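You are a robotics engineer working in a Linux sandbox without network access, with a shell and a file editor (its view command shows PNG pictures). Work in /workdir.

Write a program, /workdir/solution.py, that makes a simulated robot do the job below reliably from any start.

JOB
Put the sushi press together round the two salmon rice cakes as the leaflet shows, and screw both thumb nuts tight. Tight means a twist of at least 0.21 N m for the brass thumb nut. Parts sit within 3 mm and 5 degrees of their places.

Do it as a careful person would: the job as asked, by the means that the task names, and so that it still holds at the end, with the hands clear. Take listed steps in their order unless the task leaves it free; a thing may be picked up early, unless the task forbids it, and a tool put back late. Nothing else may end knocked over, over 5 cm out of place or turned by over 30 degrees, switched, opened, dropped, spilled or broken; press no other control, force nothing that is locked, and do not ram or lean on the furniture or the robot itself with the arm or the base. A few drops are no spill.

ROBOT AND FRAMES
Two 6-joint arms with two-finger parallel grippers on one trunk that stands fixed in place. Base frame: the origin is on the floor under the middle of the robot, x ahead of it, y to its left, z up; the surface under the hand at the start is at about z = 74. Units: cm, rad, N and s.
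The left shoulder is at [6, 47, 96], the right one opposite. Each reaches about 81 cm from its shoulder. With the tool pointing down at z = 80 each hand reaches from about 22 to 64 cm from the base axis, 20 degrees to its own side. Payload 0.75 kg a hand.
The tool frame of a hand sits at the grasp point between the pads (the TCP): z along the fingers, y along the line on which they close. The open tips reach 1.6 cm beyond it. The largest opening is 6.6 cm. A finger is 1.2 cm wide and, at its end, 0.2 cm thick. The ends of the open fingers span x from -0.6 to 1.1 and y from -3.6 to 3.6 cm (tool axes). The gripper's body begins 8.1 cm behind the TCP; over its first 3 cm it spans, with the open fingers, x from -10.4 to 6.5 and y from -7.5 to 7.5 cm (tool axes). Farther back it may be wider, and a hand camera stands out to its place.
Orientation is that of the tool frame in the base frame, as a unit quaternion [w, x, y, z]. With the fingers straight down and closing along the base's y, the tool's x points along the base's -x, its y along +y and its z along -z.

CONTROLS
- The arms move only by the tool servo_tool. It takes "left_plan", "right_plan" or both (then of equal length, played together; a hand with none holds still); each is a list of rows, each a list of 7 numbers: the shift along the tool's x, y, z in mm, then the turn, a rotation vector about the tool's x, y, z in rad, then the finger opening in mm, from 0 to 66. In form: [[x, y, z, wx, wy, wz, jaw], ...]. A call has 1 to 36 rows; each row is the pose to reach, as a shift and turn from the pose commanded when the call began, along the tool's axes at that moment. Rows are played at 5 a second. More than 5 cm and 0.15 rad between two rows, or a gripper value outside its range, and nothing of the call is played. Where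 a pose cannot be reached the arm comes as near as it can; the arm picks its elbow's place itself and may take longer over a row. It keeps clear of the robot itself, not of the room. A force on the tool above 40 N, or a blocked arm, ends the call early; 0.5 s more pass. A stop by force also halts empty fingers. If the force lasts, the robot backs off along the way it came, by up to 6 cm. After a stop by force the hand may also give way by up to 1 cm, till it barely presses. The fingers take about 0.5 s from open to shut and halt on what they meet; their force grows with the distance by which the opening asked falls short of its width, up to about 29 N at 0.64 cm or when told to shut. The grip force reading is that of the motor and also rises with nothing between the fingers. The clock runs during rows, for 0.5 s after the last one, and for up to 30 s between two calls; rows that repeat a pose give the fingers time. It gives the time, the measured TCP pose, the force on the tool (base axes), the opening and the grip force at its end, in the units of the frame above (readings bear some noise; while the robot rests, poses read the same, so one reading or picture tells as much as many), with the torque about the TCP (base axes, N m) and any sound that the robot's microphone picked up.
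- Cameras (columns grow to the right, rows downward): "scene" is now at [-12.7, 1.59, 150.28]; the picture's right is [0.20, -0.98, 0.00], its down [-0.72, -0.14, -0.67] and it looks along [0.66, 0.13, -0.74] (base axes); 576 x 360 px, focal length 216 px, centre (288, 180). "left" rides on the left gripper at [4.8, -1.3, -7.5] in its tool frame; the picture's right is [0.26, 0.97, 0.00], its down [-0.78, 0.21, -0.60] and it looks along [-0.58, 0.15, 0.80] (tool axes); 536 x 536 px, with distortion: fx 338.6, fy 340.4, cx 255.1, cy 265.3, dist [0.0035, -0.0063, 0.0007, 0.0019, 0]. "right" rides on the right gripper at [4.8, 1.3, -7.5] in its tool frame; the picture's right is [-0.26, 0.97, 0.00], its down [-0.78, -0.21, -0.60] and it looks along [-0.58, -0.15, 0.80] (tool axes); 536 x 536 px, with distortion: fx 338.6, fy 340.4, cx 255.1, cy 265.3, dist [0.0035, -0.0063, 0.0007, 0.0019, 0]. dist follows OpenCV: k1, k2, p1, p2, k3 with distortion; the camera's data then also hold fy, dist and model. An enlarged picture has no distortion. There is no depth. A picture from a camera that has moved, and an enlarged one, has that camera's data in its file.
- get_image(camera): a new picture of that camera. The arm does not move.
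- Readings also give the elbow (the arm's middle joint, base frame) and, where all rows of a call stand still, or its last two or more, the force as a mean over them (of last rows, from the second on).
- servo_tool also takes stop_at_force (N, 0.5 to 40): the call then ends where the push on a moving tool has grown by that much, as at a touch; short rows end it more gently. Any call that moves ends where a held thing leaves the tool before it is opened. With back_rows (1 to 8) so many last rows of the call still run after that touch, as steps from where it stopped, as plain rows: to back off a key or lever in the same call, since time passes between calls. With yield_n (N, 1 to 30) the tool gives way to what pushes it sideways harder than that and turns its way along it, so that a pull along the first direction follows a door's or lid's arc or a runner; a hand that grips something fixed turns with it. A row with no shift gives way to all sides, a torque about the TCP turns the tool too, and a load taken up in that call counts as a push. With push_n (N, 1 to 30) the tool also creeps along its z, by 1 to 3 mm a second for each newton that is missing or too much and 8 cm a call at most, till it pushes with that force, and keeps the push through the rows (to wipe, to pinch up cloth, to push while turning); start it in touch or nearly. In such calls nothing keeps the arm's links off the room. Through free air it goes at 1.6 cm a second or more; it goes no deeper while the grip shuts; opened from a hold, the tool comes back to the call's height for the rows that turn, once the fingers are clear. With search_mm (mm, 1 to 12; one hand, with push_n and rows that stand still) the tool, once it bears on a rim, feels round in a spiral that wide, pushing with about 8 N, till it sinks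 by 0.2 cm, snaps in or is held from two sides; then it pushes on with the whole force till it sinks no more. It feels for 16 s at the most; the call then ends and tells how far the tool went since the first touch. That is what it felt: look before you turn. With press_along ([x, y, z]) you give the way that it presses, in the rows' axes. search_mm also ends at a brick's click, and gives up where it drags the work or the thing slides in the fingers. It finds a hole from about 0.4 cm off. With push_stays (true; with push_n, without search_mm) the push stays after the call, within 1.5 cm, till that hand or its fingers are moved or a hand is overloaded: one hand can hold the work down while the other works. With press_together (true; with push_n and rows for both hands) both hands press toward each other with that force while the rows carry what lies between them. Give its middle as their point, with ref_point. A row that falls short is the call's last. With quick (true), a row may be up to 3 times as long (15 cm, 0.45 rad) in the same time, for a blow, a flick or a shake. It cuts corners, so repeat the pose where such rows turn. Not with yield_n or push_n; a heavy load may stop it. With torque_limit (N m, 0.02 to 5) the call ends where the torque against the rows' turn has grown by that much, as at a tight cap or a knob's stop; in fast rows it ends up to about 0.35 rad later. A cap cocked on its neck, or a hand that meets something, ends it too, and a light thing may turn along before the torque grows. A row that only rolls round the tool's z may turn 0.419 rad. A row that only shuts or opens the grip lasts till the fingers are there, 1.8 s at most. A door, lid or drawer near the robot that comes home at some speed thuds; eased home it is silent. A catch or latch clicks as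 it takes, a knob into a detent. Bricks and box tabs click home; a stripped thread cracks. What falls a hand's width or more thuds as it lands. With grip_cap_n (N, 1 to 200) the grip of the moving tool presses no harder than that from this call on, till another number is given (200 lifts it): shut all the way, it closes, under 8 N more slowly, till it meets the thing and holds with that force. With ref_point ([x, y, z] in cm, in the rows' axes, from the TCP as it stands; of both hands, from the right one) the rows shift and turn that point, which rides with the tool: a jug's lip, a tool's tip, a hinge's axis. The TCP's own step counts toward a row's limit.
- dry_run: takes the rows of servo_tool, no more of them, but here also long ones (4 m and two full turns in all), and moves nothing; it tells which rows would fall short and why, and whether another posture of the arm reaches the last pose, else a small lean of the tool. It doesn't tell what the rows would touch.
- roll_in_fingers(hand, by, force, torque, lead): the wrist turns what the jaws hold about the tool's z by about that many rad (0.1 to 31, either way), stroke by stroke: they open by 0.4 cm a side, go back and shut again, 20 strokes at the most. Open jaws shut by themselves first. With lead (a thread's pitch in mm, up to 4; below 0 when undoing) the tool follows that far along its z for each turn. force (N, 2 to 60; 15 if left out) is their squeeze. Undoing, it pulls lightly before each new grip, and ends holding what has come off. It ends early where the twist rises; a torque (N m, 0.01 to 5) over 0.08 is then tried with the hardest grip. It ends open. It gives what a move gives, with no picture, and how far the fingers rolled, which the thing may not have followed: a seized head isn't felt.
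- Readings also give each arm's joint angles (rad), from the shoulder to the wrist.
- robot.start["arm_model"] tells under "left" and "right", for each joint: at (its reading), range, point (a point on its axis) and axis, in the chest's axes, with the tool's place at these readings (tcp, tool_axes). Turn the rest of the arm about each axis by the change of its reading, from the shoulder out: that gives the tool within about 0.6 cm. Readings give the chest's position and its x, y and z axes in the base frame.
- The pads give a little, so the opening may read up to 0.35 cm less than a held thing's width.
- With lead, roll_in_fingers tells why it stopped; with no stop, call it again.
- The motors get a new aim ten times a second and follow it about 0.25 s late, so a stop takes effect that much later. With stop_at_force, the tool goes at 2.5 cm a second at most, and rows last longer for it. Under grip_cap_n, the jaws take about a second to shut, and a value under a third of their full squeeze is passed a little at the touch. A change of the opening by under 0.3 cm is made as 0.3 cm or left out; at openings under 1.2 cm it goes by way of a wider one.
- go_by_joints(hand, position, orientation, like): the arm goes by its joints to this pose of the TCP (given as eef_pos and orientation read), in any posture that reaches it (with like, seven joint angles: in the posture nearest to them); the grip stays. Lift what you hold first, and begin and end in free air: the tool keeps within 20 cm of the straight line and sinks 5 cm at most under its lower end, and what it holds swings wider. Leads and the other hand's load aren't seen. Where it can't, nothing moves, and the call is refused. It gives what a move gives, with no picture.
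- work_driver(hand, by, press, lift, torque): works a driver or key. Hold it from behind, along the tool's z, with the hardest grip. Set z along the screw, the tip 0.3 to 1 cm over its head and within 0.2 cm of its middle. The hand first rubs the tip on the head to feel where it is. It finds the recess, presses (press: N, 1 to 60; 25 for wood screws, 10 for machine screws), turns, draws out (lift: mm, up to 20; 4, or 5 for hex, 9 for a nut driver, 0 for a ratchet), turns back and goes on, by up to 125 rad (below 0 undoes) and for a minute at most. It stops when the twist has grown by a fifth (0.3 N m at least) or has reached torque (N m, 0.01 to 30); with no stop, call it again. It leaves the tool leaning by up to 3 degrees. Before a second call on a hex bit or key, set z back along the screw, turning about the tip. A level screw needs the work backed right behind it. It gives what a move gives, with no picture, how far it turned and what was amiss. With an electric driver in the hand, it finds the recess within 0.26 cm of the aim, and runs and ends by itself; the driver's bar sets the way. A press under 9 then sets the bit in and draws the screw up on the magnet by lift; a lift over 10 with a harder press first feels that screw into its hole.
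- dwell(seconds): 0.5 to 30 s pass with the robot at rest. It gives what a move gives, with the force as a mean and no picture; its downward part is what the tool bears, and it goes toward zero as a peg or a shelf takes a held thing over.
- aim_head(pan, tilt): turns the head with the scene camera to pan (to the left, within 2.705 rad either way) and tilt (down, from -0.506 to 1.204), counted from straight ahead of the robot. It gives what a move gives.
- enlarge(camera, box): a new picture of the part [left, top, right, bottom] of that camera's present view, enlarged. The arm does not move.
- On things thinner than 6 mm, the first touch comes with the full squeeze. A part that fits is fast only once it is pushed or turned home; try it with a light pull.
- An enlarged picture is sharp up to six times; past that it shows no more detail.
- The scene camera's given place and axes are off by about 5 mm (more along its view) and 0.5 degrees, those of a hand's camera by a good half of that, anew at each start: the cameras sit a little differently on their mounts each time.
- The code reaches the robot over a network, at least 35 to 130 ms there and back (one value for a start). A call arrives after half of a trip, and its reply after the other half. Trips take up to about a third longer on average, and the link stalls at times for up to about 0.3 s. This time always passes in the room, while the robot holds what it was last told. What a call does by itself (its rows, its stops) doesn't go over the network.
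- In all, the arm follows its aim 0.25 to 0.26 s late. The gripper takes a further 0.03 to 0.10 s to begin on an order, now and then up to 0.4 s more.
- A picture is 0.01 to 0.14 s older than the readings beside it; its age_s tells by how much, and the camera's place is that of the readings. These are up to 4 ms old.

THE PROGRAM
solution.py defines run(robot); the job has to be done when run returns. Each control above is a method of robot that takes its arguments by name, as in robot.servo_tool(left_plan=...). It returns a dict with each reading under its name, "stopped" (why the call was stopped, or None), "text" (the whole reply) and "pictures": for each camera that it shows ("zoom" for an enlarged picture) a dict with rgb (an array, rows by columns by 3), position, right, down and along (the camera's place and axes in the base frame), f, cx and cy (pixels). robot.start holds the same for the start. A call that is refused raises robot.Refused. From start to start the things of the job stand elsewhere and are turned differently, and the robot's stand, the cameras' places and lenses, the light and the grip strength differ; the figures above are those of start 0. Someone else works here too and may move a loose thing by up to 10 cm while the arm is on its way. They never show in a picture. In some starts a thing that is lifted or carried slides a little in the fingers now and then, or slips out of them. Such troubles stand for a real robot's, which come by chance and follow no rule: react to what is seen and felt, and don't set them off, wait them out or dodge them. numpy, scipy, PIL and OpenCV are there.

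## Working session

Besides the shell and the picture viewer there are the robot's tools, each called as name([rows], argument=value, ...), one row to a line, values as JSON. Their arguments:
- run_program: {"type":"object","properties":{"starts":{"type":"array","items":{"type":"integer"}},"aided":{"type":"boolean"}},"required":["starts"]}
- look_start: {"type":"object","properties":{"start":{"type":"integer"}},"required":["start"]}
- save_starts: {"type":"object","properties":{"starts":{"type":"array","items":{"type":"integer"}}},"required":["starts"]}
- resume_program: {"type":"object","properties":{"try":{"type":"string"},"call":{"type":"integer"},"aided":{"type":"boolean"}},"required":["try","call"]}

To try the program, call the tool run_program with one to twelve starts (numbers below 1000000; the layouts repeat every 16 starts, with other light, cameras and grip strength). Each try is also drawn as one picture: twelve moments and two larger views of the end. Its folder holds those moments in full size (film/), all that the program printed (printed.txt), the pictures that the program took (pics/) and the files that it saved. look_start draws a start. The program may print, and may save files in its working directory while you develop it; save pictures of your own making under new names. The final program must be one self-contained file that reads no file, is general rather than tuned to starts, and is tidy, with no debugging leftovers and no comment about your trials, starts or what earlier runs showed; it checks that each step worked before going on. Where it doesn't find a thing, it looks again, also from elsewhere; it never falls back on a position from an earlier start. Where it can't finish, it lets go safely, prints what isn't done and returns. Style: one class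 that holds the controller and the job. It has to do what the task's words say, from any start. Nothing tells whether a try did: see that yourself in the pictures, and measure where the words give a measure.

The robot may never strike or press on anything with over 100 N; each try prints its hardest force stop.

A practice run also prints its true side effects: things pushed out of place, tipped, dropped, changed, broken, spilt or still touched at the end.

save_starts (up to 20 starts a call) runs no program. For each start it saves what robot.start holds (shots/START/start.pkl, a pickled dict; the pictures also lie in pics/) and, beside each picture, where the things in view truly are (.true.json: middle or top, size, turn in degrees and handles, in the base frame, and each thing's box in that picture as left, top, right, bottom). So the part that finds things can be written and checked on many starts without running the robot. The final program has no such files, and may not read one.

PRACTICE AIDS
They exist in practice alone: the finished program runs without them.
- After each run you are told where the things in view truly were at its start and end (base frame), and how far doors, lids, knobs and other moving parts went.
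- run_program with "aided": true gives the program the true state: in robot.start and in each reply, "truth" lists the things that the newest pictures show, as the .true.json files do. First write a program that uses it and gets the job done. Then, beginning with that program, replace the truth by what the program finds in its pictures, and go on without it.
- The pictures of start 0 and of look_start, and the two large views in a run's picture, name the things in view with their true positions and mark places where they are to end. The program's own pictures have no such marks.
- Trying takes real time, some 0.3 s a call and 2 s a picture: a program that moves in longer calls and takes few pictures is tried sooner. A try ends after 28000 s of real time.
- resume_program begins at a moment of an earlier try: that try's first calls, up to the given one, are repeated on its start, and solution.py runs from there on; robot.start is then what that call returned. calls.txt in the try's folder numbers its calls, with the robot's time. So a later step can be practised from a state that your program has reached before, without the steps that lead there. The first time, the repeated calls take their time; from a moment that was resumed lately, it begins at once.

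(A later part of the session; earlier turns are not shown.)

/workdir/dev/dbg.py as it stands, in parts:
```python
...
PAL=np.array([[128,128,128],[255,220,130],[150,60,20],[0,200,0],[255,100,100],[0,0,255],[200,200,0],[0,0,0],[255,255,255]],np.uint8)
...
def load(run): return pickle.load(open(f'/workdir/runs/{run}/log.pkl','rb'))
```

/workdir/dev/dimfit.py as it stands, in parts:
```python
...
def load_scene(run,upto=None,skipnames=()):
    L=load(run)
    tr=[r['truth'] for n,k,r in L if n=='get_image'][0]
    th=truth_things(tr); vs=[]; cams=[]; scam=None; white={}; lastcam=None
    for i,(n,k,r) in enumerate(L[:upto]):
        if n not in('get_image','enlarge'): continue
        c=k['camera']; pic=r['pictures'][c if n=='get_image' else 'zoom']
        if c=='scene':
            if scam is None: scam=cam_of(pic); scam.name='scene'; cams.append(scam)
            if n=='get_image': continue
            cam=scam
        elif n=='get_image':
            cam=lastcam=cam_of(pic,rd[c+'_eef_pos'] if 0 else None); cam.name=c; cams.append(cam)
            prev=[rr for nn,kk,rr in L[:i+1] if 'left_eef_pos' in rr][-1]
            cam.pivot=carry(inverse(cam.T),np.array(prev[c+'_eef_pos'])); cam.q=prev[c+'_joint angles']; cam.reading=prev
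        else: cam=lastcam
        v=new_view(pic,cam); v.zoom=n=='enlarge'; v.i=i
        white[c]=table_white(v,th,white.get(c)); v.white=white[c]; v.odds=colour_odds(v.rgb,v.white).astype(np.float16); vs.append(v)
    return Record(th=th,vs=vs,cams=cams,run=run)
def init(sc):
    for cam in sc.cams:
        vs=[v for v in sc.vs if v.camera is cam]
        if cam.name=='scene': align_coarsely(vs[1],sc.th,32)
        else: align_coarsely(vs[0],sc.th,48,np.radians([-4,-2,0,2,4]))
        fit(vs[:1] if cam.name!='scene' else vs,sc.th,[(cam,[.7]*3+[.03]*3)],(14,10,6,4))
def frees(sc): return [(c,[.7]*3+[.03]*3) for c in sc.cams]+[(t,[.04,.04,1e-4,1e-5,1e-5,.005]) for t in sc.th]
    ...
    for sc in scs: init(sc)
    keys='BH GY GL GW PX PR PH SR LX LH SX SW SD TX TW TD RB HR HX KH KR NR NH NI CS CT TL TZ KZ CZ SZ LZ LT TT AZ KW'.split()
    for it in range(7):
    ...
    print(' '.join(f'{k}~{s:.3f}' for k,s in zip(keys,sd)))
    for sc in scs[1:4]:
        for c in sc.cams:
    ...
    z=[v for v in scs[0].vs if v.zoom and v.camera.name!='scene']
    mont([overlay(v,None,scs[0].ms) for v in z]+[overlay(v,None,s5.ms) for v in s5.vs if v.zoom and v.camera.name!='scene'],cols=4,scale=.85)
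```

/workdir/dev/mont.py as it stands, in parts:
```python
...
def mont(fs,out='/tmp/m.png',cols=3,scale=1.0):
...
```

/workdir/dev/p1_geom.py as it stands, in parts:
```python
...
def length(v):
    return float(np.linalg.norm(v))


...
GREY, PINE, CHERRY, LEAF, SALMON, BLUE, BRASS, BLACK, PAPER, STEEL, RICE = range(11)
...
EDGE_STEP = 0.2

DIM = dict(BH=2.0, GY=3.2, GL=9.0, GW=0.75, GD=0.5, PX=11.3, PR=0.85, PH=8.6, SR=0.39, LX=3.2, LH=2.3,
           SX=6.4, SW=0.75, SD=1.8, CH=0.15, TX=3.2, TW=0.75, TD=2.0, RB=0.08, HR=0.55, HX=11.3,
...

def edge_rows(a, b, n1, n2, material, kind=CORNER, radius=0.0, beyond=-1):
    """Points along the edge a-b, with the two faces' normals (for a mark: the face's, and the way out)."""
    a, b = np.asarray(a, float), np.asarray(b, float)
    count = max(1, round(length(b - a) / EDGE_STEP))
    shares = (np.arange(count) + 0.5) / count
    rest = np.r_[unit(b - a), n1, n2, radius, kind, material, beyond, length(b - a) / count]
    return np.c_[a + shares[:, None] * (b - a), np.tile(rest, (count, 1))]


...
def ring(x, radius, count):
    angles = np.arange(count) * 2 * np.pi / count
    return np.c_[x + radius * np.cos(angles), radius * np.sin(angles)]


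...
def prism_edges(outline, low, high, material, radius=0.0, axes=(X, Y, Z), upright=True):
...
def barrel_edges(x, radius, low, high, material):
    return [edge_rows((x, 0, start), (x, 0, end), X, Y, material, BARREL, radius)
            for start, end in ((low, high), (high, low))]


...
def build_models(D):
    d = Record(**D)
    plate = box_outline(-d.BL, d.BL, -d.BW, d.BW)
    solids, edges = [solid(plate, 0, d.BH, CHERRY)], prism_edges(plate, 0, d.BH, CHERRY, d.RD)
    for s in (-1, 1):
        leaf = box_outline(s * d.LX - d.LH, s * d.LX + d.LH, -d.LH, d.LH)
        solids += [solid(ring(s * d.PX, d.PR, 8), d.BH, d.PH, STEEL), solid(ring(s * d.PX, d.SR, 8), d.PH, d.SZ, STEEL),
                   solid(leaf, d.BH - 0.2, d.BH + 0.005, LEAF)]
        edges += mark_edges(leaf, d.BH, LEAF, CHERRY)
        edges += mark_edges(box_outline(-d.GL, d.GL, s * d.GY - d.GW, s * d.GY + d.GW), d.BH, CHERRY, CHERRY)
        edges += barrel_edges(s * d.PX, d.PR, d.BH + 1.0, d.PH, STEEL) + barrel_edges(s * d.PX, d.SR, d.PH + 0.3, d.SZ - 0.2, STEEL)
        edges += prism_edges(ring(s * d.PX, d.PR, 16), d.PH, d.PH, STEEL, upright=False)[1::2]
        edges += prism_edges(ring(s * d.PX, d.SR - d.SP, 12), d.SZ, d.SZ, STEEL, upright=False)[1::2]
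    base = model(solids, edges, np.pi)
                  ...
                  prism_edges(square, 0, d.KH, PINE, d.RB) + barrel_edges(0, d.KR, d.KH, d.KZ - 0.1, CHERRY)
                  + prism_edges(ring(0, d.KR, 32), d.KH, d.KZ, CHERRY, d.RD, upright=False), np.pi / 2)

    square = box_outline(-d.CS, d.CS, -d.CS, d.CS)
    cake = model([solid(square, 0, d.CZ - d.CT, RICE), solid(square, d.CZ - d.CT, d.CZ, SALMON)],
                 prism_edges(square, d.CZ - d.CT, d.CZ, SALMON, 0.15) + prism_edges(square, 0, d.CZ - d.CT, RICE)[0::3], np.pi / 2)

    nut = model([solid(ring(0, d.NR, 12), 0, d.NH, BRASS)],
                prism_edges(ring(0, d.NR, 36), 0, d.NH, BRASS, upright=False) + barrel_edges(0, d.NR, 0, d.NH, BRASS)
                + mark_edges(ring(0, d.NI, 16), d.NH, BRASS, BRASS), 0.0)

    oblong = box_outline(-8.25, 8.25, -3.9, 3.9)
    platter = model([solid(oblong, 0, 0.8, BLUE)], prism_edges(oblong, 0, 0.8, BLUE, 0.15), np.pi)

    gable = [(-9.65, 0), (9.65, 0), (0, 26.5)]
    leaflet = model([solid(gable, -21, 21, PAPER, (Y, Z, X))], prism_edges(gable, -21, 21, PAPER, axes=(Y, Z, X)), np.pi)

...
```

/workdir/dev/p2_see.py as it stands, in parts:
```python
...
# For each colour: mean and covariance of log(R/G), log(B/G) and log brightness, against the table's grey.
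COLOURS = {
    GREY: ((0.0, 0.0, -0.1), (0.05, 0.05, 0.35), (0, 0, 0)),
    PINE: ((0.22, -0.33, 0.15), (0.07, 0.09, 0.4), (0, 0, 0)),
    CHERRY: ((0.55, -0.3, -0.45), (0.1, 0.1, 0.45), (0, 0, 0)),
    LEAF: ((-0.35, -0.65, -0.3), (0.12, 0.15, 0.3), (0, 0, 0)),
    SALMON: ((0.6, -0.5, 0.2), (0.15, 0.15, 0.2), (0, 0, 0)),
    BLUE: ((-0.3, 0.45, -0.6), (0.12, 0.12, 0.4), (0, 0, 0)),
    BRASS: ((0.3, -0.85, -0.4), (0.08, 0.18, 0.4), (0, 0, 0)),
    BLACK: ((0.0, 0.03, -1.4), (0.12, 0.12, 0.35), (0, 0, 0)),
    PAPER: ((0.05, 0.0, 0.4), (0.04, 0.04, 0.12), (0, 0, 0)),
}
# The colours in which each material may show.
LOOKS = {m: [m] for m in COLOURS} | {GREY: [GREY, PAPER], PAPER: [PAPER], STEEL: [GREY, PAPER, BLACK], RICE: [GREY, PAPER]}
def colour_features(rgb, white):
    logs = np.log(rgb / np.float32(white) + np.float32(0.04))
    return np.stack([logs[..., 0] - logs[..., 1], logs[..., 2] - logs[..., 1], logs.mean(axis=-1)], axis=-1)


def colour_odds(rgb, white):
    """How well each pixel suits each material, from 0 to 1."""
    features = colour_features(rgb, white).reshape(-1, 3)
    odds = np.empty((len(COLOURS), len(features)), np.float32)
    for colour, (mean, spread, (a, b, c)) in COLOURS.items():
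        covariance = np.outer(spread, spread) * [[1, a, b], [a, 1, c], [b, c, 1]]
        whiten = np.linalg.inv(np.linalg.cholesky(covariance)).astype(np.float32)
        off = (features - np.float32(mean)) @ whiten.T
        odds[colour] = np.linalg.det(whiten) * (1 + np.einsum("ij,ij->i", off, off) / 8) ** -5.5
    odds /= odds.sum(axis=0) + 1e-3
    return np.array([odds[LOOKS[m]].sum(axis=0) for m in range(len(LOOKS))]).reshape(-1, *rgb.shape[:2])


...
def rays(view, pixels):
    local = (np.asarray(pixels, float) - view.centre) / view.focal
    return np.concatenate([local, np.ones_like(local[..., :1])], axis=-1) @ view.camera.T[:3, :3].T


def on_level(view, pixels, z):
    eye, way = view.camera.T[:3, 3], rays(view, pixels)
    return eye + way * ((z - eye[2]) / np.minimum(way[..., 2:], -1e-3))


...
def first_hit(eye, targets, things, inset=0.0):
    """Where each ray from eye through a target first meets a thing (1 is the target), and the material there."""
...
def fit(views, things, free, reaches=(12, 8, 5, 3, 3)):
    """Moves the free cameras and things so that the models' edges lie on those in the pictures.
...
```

View /tmp/m.png

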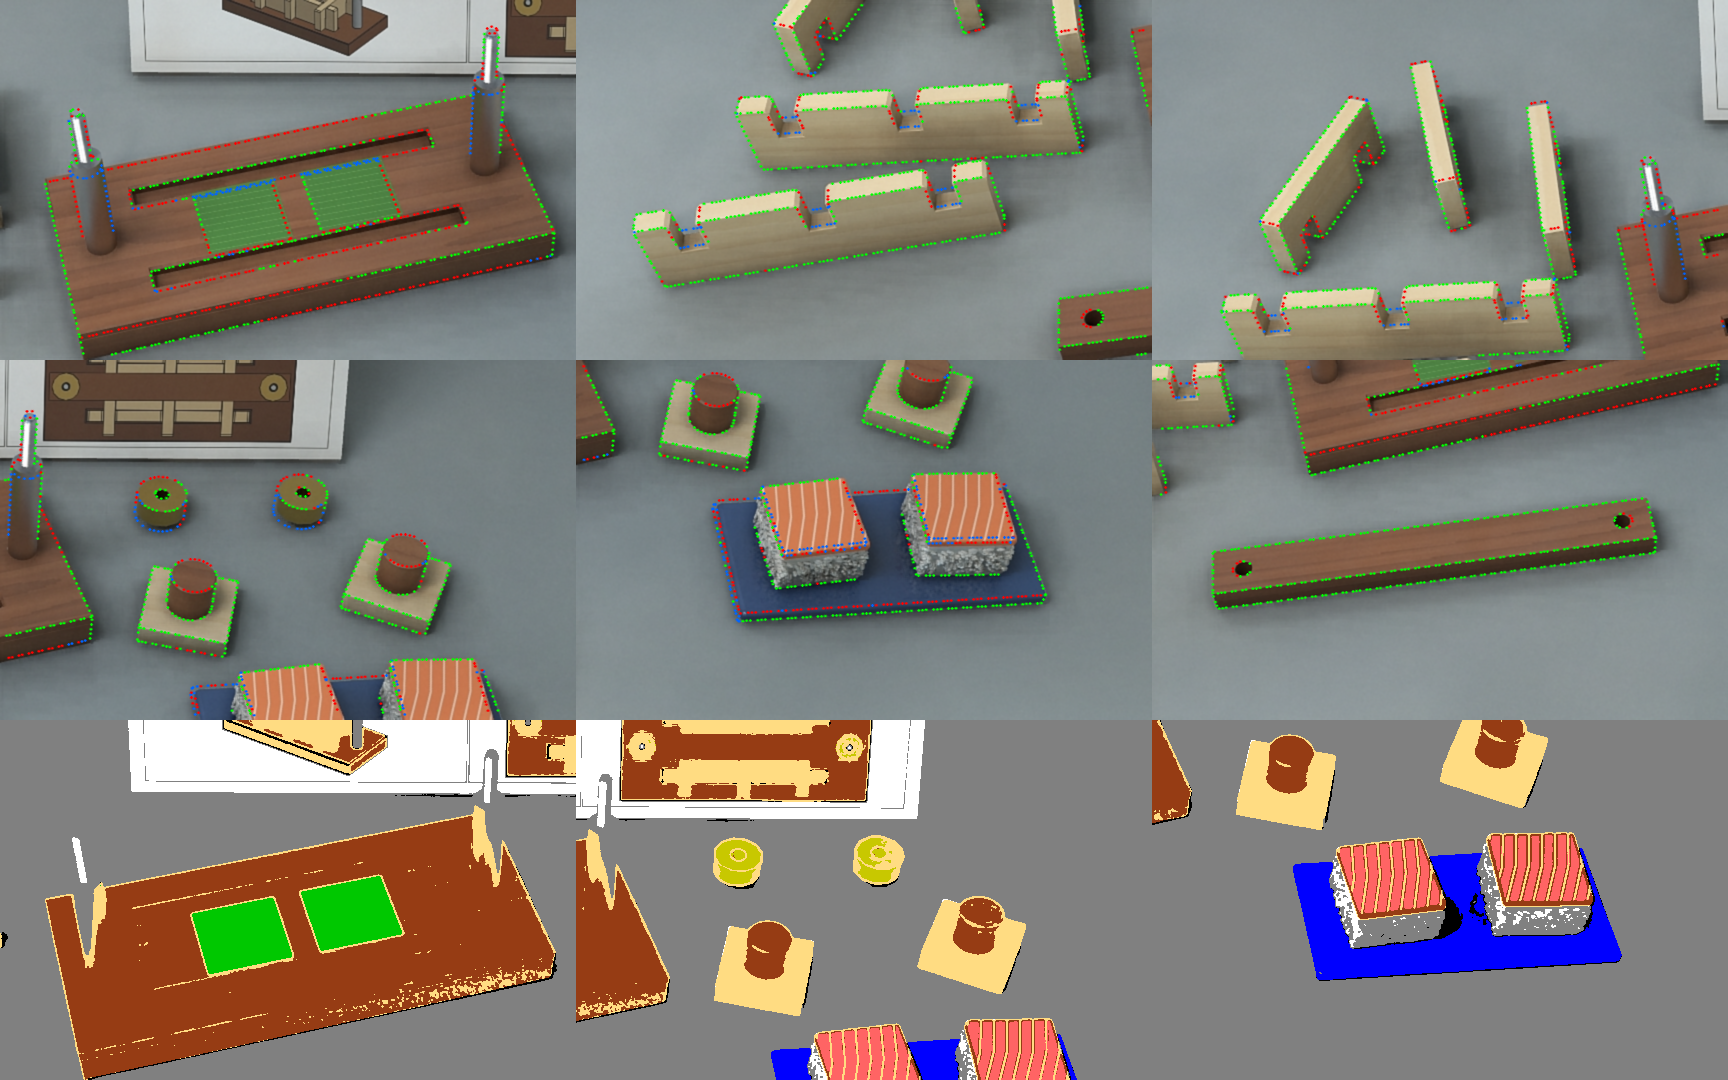

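```bash
cd /workdir/dev; sed -i 's/    return Record(th=th,vs=vs,cams=cams,run=run)/    return Record(th=th,vs=vs,cams=[c for c in cams if any(v.camera is c for v in vs)],run=run)/' dimfit.py; export OMP_NUM_THREADS=1 OPENBLAS_NUM_THREADS=1; time python3 dimfit.py
```

```text
BH=2.26 GY=3.23 GL=8.91 GW=0.63 PX=11.23 PR=0.84 PH=8.73 SR=0.33 LX=3.22 LH=2.43 SX=6.40 SW=0.75 SD=2.17 TX=3.19 TW=0.65 TD=2.12 RB=0.02 HR=0.48 HX=11.21 KH=1.18 KR=1.28 NR=1.42 NH=1.70 NI=0.39 CS=2.25 CT=0.50 TL=5.32 TZ=4.09 KZ=3.49 CZ=3.22 SZ=12.64 LZ=4.76 LT=0.60 TT=0.60 AZ=1.55 KW=2.52
BH=2.26 GY=3.23 GL=8.90 GW=0.62 PX=11.23 PR=0.84 PH=8.77 SR=0.33 LX=3.22 LH=2.44 SX=6.40 SW=0.75 SD=2.18 TX=3.19 TW=0.66 TD=2.12 RB=0.00 HR=0.48 HX=11.21 KH=1.17 KR=1.29 NR=1.43 NH=1.70 NI=0.39 CS=2.25 CT=0.50 TL=5.31 TZ=4.08 KZ=3.47 CZ=3.22 SZ=12.62 LZ=4.76 LT=0.60 TT=0.60 AZ=1.55 KW=2.52
BH=2.26 GY=3.23 GL=8.90 GW=0.62 PX=11.23 PR=0.84 PH=8.79 SR=0.33 LX=3.22 LH=2.44 SX=6.40 SW=0.75 SD=2.18 TX=3.19 TW=0.66 TD=2.12 RB=0.00 HR=0.48 HX=11.21 KH=1.17 KR=1.29 NR=1.43 NH=1.70 NI=0.39 CS=2.25 CT=0.50 TL=5.31 TZ=4.08 KZ=3.47 CZ=3.21 SZ=12.62 LZ=4.76 LT=0.60 TT=0.60 AZ=1.55 KW=2.52
BH~0.005 GY~0.004 GL~0.012 GW~0.004 PX~0.004 PR~0.004 PH~0.015 SR~0.003 LX~0.005 LH~0.004 SX~0.200 SW~0.200 SD~0.008 TX~0.011 TW~0.011 TD~0.023 RB~0.009 HR~0.009 HX~0.013 KH~0.008 KR~0.003 NR~0.006 NH~0.200 NI~0.014 CS~0.200 CT~0.200 TL~0.008 TZ~0.011 KZ~0.010 CZ~0.010 SZ~0.015 LZ~0.007 LT~0.003 TT~0.003 AZ~0.008 KW~0.003
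004_start4 left [ 0.2  -0.08 -0.12] [-1.2  0.5  4.5] tool [ 1.4 -0.3 -4.5] 0.07 [0.747, 0.618, 0.0, 1.148, 0.0, 1.395, 0.147]
004_start4 left [ 0.23 -0.12 -0.08] [-1.4  0.9  4.6] tool [ 1.3 -0.2 -4.7] 0.05 [0.724, 0.73, 0.0, 1.019, -0.002, 1.319, 0.024]
004_start4 left [ 0.25 -0.12 -0.07] [-1.1  0.5  4.6] tool [ 1.   0.7 -4.6] 0.06 [0.892, 0.749, 0.0, 1.035, -0.002, 1.363, 1.087]
004_start4 left [ 0.22 -0.08 -0.01] [-0.8  0.1  4.9] tool [ 0.9  0.2 -4.8] 0.07 [0.414, 0.209, 0.0, 2.047, 0.002, 0.918, 0.517]
004_start4 left [ 0.13 -0.13 -0.15] [-0.6 -0.1  4.6] tool [ 0.3 -0.6 -4.6] 0.07 [0.222, 0.625, 0.0, 1.342, -0.002, 1.192, -0.677]
004_start4 left [ 0.24 -0.18 -0.12] [-0.7  0.4  4.9] tool [ 0.8  0.5 -4.9] 0.07 [0.876, 0.538, 0.0, 1.606, 0.003, 1.037, 0.873]
004_start4 right [ 0.73 -0.05 -0.78] [ 0.8  0.4 -1.5] tool [-0.8  0.4  1.5] 0.08 [0.607, 0.428, 0.0, 1.681, -0.002, 1.056, 0.606]
004_start4 right [ 0.95  0.28 -0.8 ] [ 0.8  0.7 -1.3] tool [-1.   0.5  1.2] 0.07 [0.565, 0.777, 0.0, 1.065, 0.002, 1.314, 0.267]
004_start4 right [ 1.04  0.11 -0.7 ] [ 1.   0.9 -1.5] tool [-1.1  0.5  1.6] 0.06 [0.471, 0.846, 0.0, 1.009, -0.016, 1.216, 0.187]
004_start4 right [ 0.31  1.04 -0.84] [ 0.8  0.9 -0.7] tool [-1.2 -0.   0.7] 0.06 [0.806, 0.826, 0.0, 0.901, 0.01, 1.365, -0.106]
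004_start4 right [ 0.64  0.66 -0.99] [ 0.9  0.5 -1. ] tool [-0.9 -0.4  1.1] 0.11 [0.794, 0.824, 0.0, 0.899, 0.009, 1.368, -0.106]
006_start17 scene [ 0.24 -0.48  0.11] [-0.2  0.2  0.1] tool  0.21 
006_start17 left [0.21 0.33 0.39] [ 1.2  0.7 -0.1] tool [-1.1  0.7  0.5] 0.12 [0.483, 0.059, 0.0, 2.026, -0.187, 0.824, 0.593]
006_start17 left [0.04 0.17 0.36] [ 1.5  0.4 -0.1] tool [0.4 1.5 0.1] 0.06 [0.414, 0.237, 0.0, 1.829, -0.003, 1.089, -1.145]
006_start17 left [0.02 0.04 0.28] [1.2 0.4 0.1] tool [-1.2  0.5  0.3] 0.18 [0.318, 0.483, 0.0, 1.431, -0.154, 0.876, 0.387]
006_start17 left [ 0.09  0.27 -0.04] [1.3 0.  0.1] tool [-1.   0.7  0.3] 0.11 [0.686, 0.485, 0.0, 1.292, -0.044, 0.986, 0.099]
006_start17 left [0.06 0.33 0.09] [ 1.6  0.4 -0.1] tool [ 0.4  1.7 -0. ] 0.1 [0.737, 0.468, 0.0, 1.52, 0.258, 0.983, -0.951]
006_start17 left [-0.18  0.1   0.08] [ 1.1  0.7 -0.7] tool [0.4 1.3 0.6] 0.12 [0.74, -0.04, 0.0, 2.318, 0.677, 0.271, -0.871]
006_start17 right [-0.02  0.59  0.24] [ 0.5 -1.4 -1.3] tool [-0.2 -1.4  1.4] 0.1 [0.695, 0.281, 0.0, 1.778, -0.152, 0.955, 0.771]
006_start17 right [ 0.01  0.48 -0.02] [ 1.  -1.3 -1.2] tool [ 1.3 -1.   1.2] 0.09 [0.639, 0.393, 0.0, 1.665, 0.0, 1.094, -0.93]
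006_start17 right [-0.07  0.36  0.23] [ 0.8 -1.7 -1.2] tool [ 0.3 -1.9  1.2] 0.09 [0.539, 0.597, 0.0, 1.356, -0.047, 0.92, 0.157]
006_start17 right [-0.01 -0.01  0.19] [ 1.9 -0.8 -0.9] tool [-0.9 -1.4  1.5] 0.33 [0.44, 0.665, 0.0, 1.272, -0.035, 0.733, 0.063]
006_start17 right [-0.09  0.43  0.24] [ 1.3 -1.1 -1.2] tool [ 0.6 -1.7  1.1] 0.13 [0.723, 0.51, 0.0, 1.388, 0.119, 0.794, -0.239]
006_start17 right [0.04 0.2  0.18] [ 1.  -0.8 -1.3] tool [ 1.1 -1.3  0.9] 0.14 [0.771, 0.031, 0.0, 2.227, 0.728, 0.319, -0.967]
006_start22 scene [-0.87  0.45  0.51] [-0.1  0.  -0.1] tool  0.18 
006_start22 left [-0.21 -0.31  0.33] [-1.2 -1.6 -0.5] tool [ 1.3 -1.6  0.1] 0.08 [0.49, 0.065, 0.0, 2.025, -0.188, 0.822, 0.606]
006_start22 left [ 0.25 -0.28  0.06] [-0.4 -1.8 -0. ] tool [-1.8 -0.4  0. ] 0.05 [0.415, 0.239, 0.0, 1.827, 0.002, 1.089, -1.152]
006_start22 left [-0.26 -0.23  0.18] [-0.8 -2.1 -0.4] tool [ 0.9 -2.1  0.1] 0.14 [0.319, 0.485, 0.0, 1.428, -0.159, 0.874, 0.401]
006_start22 left [-0.33 -0.28  0.27] [-1.7 -1.7 -0.1] tool [ 0.4 -2.4 -0.1] 0.11 [0.686, 0.478, 0.0, 1.304, -0.044, 0.979, 0.099]
006_start22 left [-0.03 -0.4   0.16] [-1.2 -1.5  0.4] tool [-1.5 -1.2  0.1] 0.06 [0.74, 0.463, 0.0, 1.511, 0.257, 0.993, -0.949]
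006_start22 left [-0.12 -0.1   0.31] [-0.9 -1.4  0.3] tool [-0.7 -1.5  0.2] 0.09 [0.728, -0.045, 0.0, 2.323, 0.695, 0.276, -0.89]
006_start22 right [-0.07 -0.07  0.  ] [-0.5  0.1  3.3] tool [-0.1  0.1 -3.4] 0.13 [0.696, 0.274, 0.0, 1.794, -0.15, 0.951, 0.78]
006_start22 right [ 0.02 -0.22 -0.05] [-0.2  0.2  3.1] tool [-0.2  0.2 -3.1] 0.06 [0.641, 0.393, 0.0, 1.665, 0.003, 1.101, -0.934]
006_start22 right [-0.21 -0.09 -0.04] [-0.8 -0.4  3.1] tool [ 0.1 -0.1 -3.3] 0.1 [0.546, 0.593, 0.0, 1.361, -0.054, 0.922, 0.168]
006_start22 right [-0.19 -0.05 -0.1 ] [-1.5 -0.4  2.9] tool [ 0.1  0.2 -3.2] 0.3 [0.445, 0.665, 0.0, 1.288, -0.038, 0.721, 0.075]
006_start22 right [-0.17 -0.19 -0.52] [-0.6 -1.7  3. ] tool [ 0.2 -0.6 -3.4] 0.14 [0.724, 0.513, 0.0, 1.384, 0.112, 0.791, -0.234]
006_start22 right [-0.07 -0.12 -0.21] [-0.9 -1.8  2.7] tool [-0.2 -0.  -3.4] 0.13 [0.77, 0.028, 0.0, 2.236, 0.752, 0.312, -1.0]
real	0m46.595s
user	0m45.760s
sys	0m0.928s
```

View /tmp/m.png

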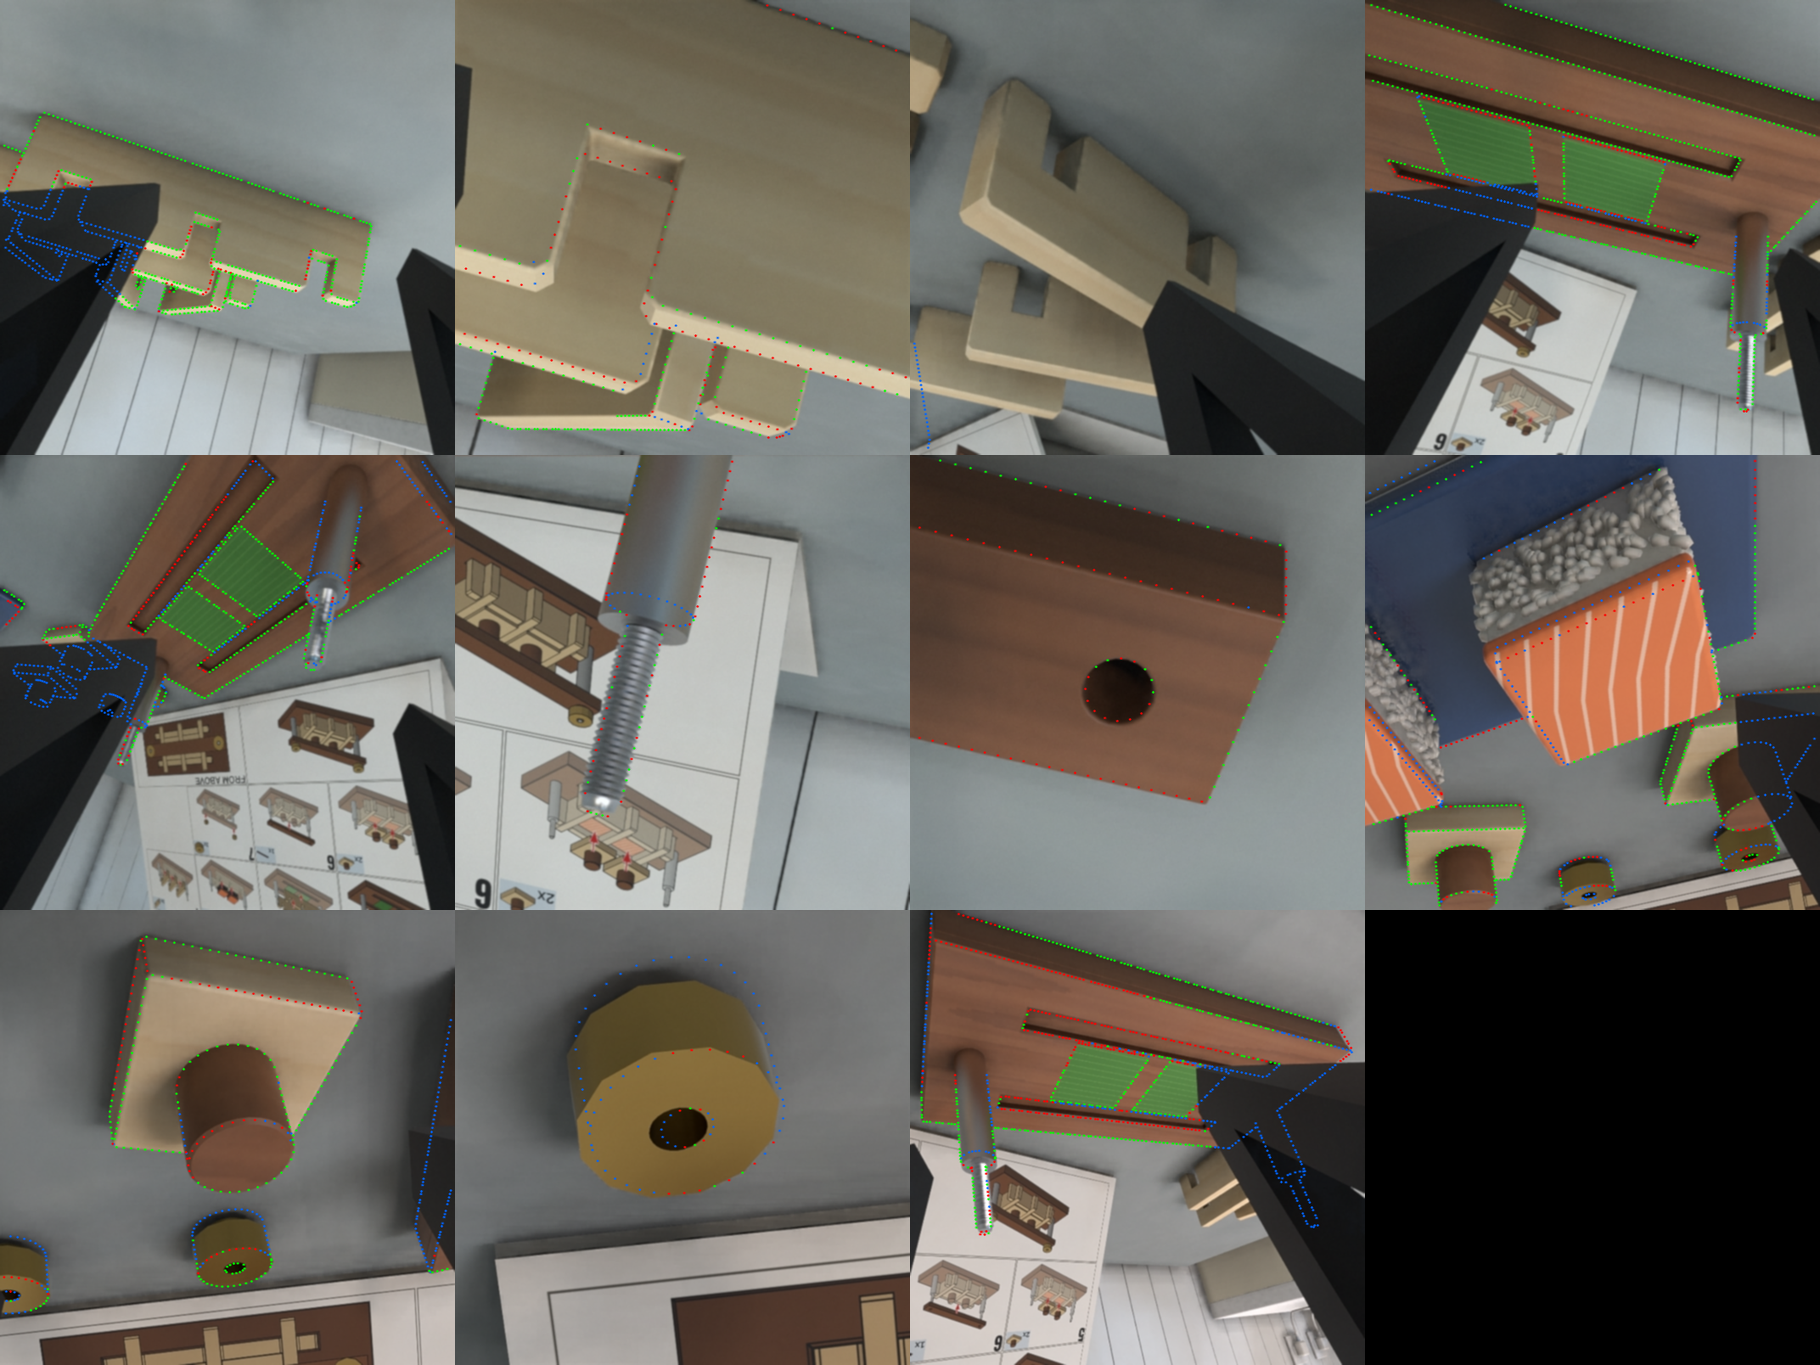

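```bash
cd /workdir/dev; python3 - <<'EOF'
import re
s=open('p1_geom.py').read()
s=s.replace("count = max(1, round(length(b - a) / EDGE_STEP))","count = max(1, int(length(b - a) / EDGE_STEP + 0.537))")
i=s.index("DIM = dict("); j=s.index("def edge_rows")
s=s[:i]+'''DIM = dict(BH=2.22, GY=3.22, GL=8.9, GW=0.68, GD=0.6, PX=11.22, PR=0.87, PH=9.15, SR=0.37, LX=3.2, LH=2.47, LY=2.45,
           SX=6.4, SW=0.72, SD=2.2, CH=0.2, TX=3.2, TW=0.7, TD=2.12, RB=0.05, HR=0.5, HX=11.22,
           KH=1.2, KR=1.3, NR=1.47, NH=1.45, NB=0.05, NI=0.42, CS=2.25, CT=0.5, BL=13.5, BW=6.0, LL=8.8, LT=0.6, LZ=4.8,
           TL=5.35, TT=0.6, TZ=4.15, AL=13.0, AW=1.5, AZ=1.6, KW=2.5, KZ=3.55, CZ=3.2, RD=0.03, SZ=12.6, SP=0.1)


'''+s[j:]
s=s.replace("s * d.LX + d.LH, -d.LH, d.LH)","s * d.LX + d.LH, -d.LY, d.LY)")
s=s.replace("prism_edges(ring(0, d.NR, 36), 0, d.NH, BRASS, upright=False) + barrel_edges(0, d.NR, 0, d.NH, BRASS)","prism_edges(ring(0, d.NR, 36), d.NB, d.NH, BRASS, upright=False) + barrel_edges(0, d.NR, d.NB, d.NH, BRASS)")
open('p1_geom.py','w').write(s)
EOF
cat > colfit.py <<'EOF'
from dimfit import *
import p2_see
X_={m:[] for m in range(11)}
rng=np.random.default_rng(0)
for run in [f'006_start{s}' for s in range(16,24)]+['004_start4']:
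    sc=load_scene(run,27 if '004' in run else None); init(sc); fit(sc.vs,sc.th,frees(sc),(5,3))
    for v in sc.vs:
        px=rng.uniform(5,v.size-6,(9000,2)); eye=v.camera.T[:3,3]
        mats=[]
        for o in ([0,0],[3,0],[-3,0],[0,3],[0,-3]):
            t,m=first_hit(eye,eye+rays(v,px+o),sc.th); mats.append(m)
        mats=np.array(mats); ok=(mats==mats[0]).all(0); m=mats[0]
        sp=on_level(v,px,74); table=(sp[:,0]>25)&(sp[:,0]<67)&(np.abs(sp[:,1])<50)
        f=colour_features(v.rgb[np.rint(px[:,1]).astype(int),np.rint(px[:,0]).astype(int)],v.white)
        if v.camera.name!='scene':
            polys={'left':[[(0,150),(160,150),(160,205),(0,500)],[(365,205),(536,290),(536,536),(410,536),(350,245)]],
                   'right':[[(360,128),(536,128),(536,500),(360,180)],[(120,195),(0,260),(0,536),(100,536),(145,235)]]}[v.camera.name]
            M=np.zeros((536,536),np.uint8)
            for p in polys: cv2.fillPoly(M,[np.array(p)],1)
            M=cv2.dilate(M,np.ones((31,31)))
            fin=M[px[:,1].astype(int),px[:,0].astype(int)]>0
            inner=((px[:,0]<60)&(px[:,1]>175)&(px[:,1]<215)) if v.camera.name=='left' else ((px[:,0]>420)&(px[:,1]>150)&(px[:,1]<215))
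            X_[BLACK].append(f[inner]); ok&=~fin
        for k in X_:
            if k!=BLACK: X_[k].append(f[ok&(m==k)&(table if k==GREY else True)][:400])
pickle.dump(X_,open('colours.pkl','wb'))
for k,v in X_.items():
    f=np.concatenate(v); 
    if len(f)<20: continue
    g=f
    for _ in range(4):
        mu=g.mean(0); C=np.cov(g.T); d=np.einsum('ij,jk,ik->i',f-mu,np.linalg.inv(C),f-mu); g=f[d<16]
    sd=np.sqrt(np.diag(C)); c=C/np.outer(sd,sd)
    print(k,len(f),round(len(g)/len(f),2),tuple(np.round(mu,2).tolist()),tuple(np.round(sd,3).tolist()),tuple(np.round([c[0,1],c[0,2],c[1,2]],2).tolist()))
im=np.full((600,1200,3),255,np.uint8)
for k in range(9):
    f=np.concatenate(X_[k]); f=f[rng.permutation(len(f))[:2500]]; col=[int(a) for a in (PAL[k] if k!=8 else (0,255,255))]
    for a in f:
        cv2.circle(im,(int(250+a[0]*300),int(200-a[1]*300)),1,col,-1); cv2.circle(im,(int(850+(a[0]-a[1])*200),int(150-a[2]*180)),1,col,-1)
mont([im])
EOF
export OMP_NUM_THREADS=1 OPENBLAS_NUM_THREADS=1; time python3 colfit.py
```

```text
0 55600 0.95 (0.0, -0.0, 0.009999999776482582) (0.014, 0.014, 0.132) (-0.61, 0.23, 0.05)
1 26339 0.98 (0.14000000059604645, -0.20999999344348907, 0.03999999910593033) (0.024, 0.035, 0.264) (-0.79, -0.3, 0.55)
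2 41569 0.97 (0.36000001430511475, -0.23999999463558197, -0.4399999976158142) (0.037, 0.04, 0.235) (-0.75, 0.06, 0.31)
3 6540 0.95 (-0.4000000059604645, -0.6200000047683716, -0.3799999952316284) (0.02, 0.027, 0.073) (0.58, 0.56, 0.32)
4 8730 0.99 (0.4699999988079071, -0.3400000035762787, 0.029999999329447746) (0.097, 0.1, 0.15) (-0.92, -0.69, 0.61)
5 7301 0.93 (-0.15000000596046448, 0.27000001072883606, -0.6200000047683716) (0.056, 0.053, 0.227) (-0.89, 0.34, -0.29)
6 2960 0.9 (0.17000000178813934, -0.5199999809265137, -0.3400000035762787) (0.024, 0.05, 0.232) (-0.61, 0.36, -0.0)
7 16157 0.93 (0.009999999776482582, 0.0, -0.8799999952316284) (0.035, 0.026, 0.448) (-0.55, -0.12, 0.07)
9 3001 0.93 (0.1599999964237213, -0.10000000149011612, -0.3700000047683716) (0.137, 0.112, 0.292) (-0.94, -0.74, 0.75)
10 1586 0.94 (0.03999999910593033, -0.029999999329447746, -0.11999999731779099) (0.027, 0.025, 0.243) (-0.77, 0.11, 0.1)
real	0m50.091s
user	0m49.685s
sys	0m0.508s
```

View /tmp/m.png

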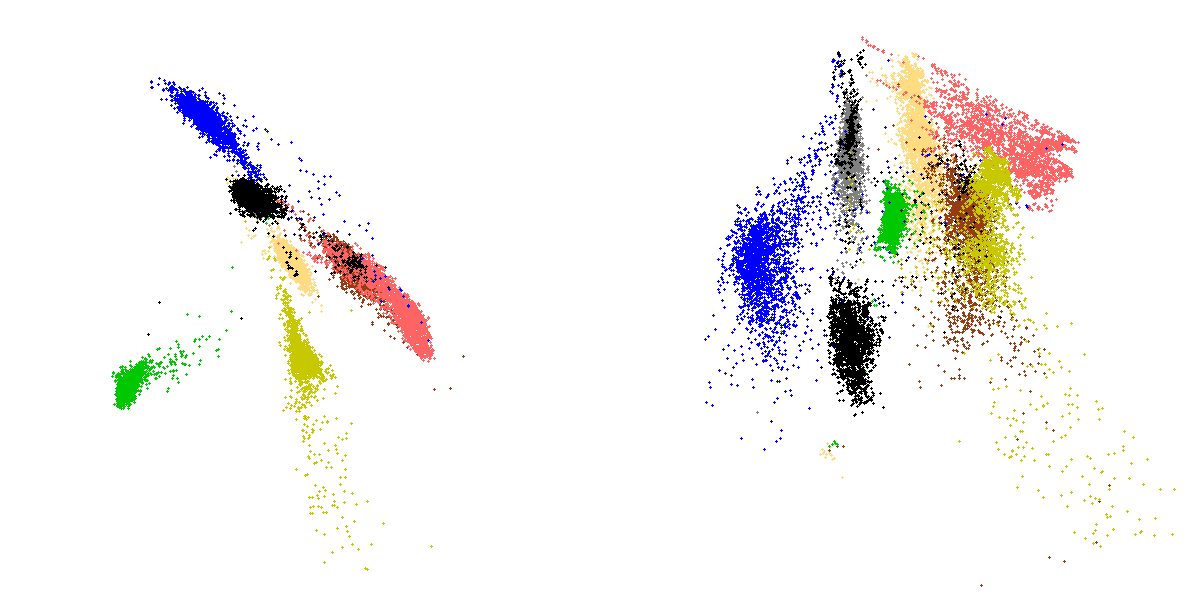

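```bash
cd /workdir/dev; python3 - <<'EOF'
s=open('p2_see.py').read()
i=s.index("COLOURS = {"); j=s.index("# The colours in which")
s=s[:i]+'''COLOURS = {
    GREY: ((0.0, 0.0, -0.1), (0.03, 0.03, 0.25), (-0.5, 0.0, 0.0)),
    PINE: ((0.14, -0.21, 0.0), (0.035, 0.048, 0.35), (-0.6, -0.25, 0.4)),
    CHERRY: ((0.36, -0.24, -0.5), (0.055, 0.055, 0.32), (-0.65, 0.05, 0.25)),
    LEAF: ((-0.38, -0.6, -0.38), (0.07, 0.09, 0.25), (0.6, 0.2, 0.2)),
    SALMON: ((0.47, -0.34, 0.04), (0.11, 0.11, 0.18), (-0.88, -0.6, 0.55)),
    BLUE: ((-0.15, 0.27, -0.62), (0.06, 0.06, 0.28), (-0.8, 0.3, -0.25)),
    BRASS: ((0.17, -0.52, -0.38), (0.04, 0.1, 0.33), (-0.5, 0.2, 0.1)),
    BLACK: ((0.01, 0.0, -1.2), (0.05, 0.045, 0.27), (-0.4, 0.0, 0.0)),
    PAPER: ((0.03, -0.01, 0.38), (0.03, 0.03, 0.11), (-0.5, 0.0, 0.0)),
}
'''+s[j:]
s=s.replace("odds /= odds.sum(axis=0) + 1e-3","odds /= odds.sum(axis=0) + 1e-5")
open('p2_see.py','w').write(s)
s=open('dimfit.py').read()
s=s.replace("keys='BH GY","keys='LY NB CH BL BW LL AL AW BH GY").replace("for sc in scs[1:4]:","for sc in scs[1:1]:").replace("cols=4,scale=.85","cols=4,scale=.75")
open('dimfit.py','w').write(s)
EOF
export OMP_NUM_THREADS=1 OPENBLAS_NUM_THREADS=1; python3 dimfit.py | sed -n 3p; python3 - <<'EOF'
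import pickle
L=pickle.load(open('/workdir/runs/005_start4/log.pkl','rb'))
for n,k,r in L:
    if n=='enlarge' and k['camera']!='scene':
        z=r['pictures']['zoom']; s=z['f']/338.6; print(k['box'],z['f'],z.get('fy'),z['cx'],z['cy'],(255.1-k['box'][0])*536/(k['box'][2]-k['box'][0]),(265.3-k['box'][1])*536/(k['box'][3]-k['box'][1]),z['rgb'].shape, r['text'])
EOF
```

```text
LY=2.54 NB=0.32 CH=0.16 BL=13.53 BW=5.98 LL=8.75 AL=13.03 AW=1.50 BH=2.26 GY=3.22 GL=8.92 GW=0.63 PX=11.24 PR=0.84 PH=9.25 SR=0.32 LX=3.22 LH=2.40 SX=6.40 SW=0.66 SD=2.17 TX=3.19 TW=0.65 TD=2.12 RB=0.04 HR=0.48 HX=11.23 KH=1.19 KR=1.29 NR=1.46 NH=1.58 NI=0.40 CS=2.35 CT=0.56 TL=5.33 TZ=4.11 KZ=3.47 CZ=3.09 SZ=12.65 LZ=4.77 LT=0.61 TT=0.61 AZ=1.54 KW=2.52
[11, 0, 411, 400] 451.1 None 328.8 356.0 327.094 355.50200000000007 (536, 536, 3) 1.33 times; it has an f, cx and cy of its own
[146, 143, 266, 263] 1508.4 None 487.2 544.4 487.31333333333333 546.2733333333333 (536, 536, 3) 4.45 times; it has an f, cx and cy of its own
[226, 57, 486, 317] 698.8 None 60.5 428.9 59.99076923076922 429.41846153846154 (536, 536, 3) 2.06 times; it has an f, cx and cy of its own
[0, 0, 400, 400] 450.7 None 343.6 356.0 341.834 355.50200000000007 (536, 536, 3) 1.33 times; it has an f, cx and cy of its own
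[14, 0, 414, 400] 451.1 None 324.7 356.0 323.07399999999996 355.50200000000007 (536, 536, 3) 1.33 times; it has an f, cx and cy of its own
[163, 170, 323, 330] 1133.4 None 308.8 319.0 308.53499999999997 319.255 (536, 536, 3) 3.35 times; it has an f, cx and cy of its own
[220, 5, 380, 165] 1133.4 None 118.8 869.1 117.585 872.0050000000001 (536, 536, 3) 3.35 times; it has an f, cx and cy of its own
[155, 0, 415, 260] 697.0 None 207.5 545.9 206.35999999999999 546.926153846154 (536, 536, 3) 2.06 times; it has an f, cx and cy of its own
[133, 13, 393, 273] 696.8 None 252.9 519.2 251.71384615384613 520.1261538461539 (536, 536, 3) 2.06 times; it has an f, cx and cy of its own
[173, 60, 333, 220] 1132.2 None 275.9 685.3 275.03499999999997 687.755 (536, 536, 3) 3.34 times; it has an f, cx and cy of its own
[115, 0, 515, 400] 452.5 None 188.5 355.6 187.73399999999998 355.50200000000007 (536, 536, 3) 1.34 times; it has an f, cx and cy of its own
```

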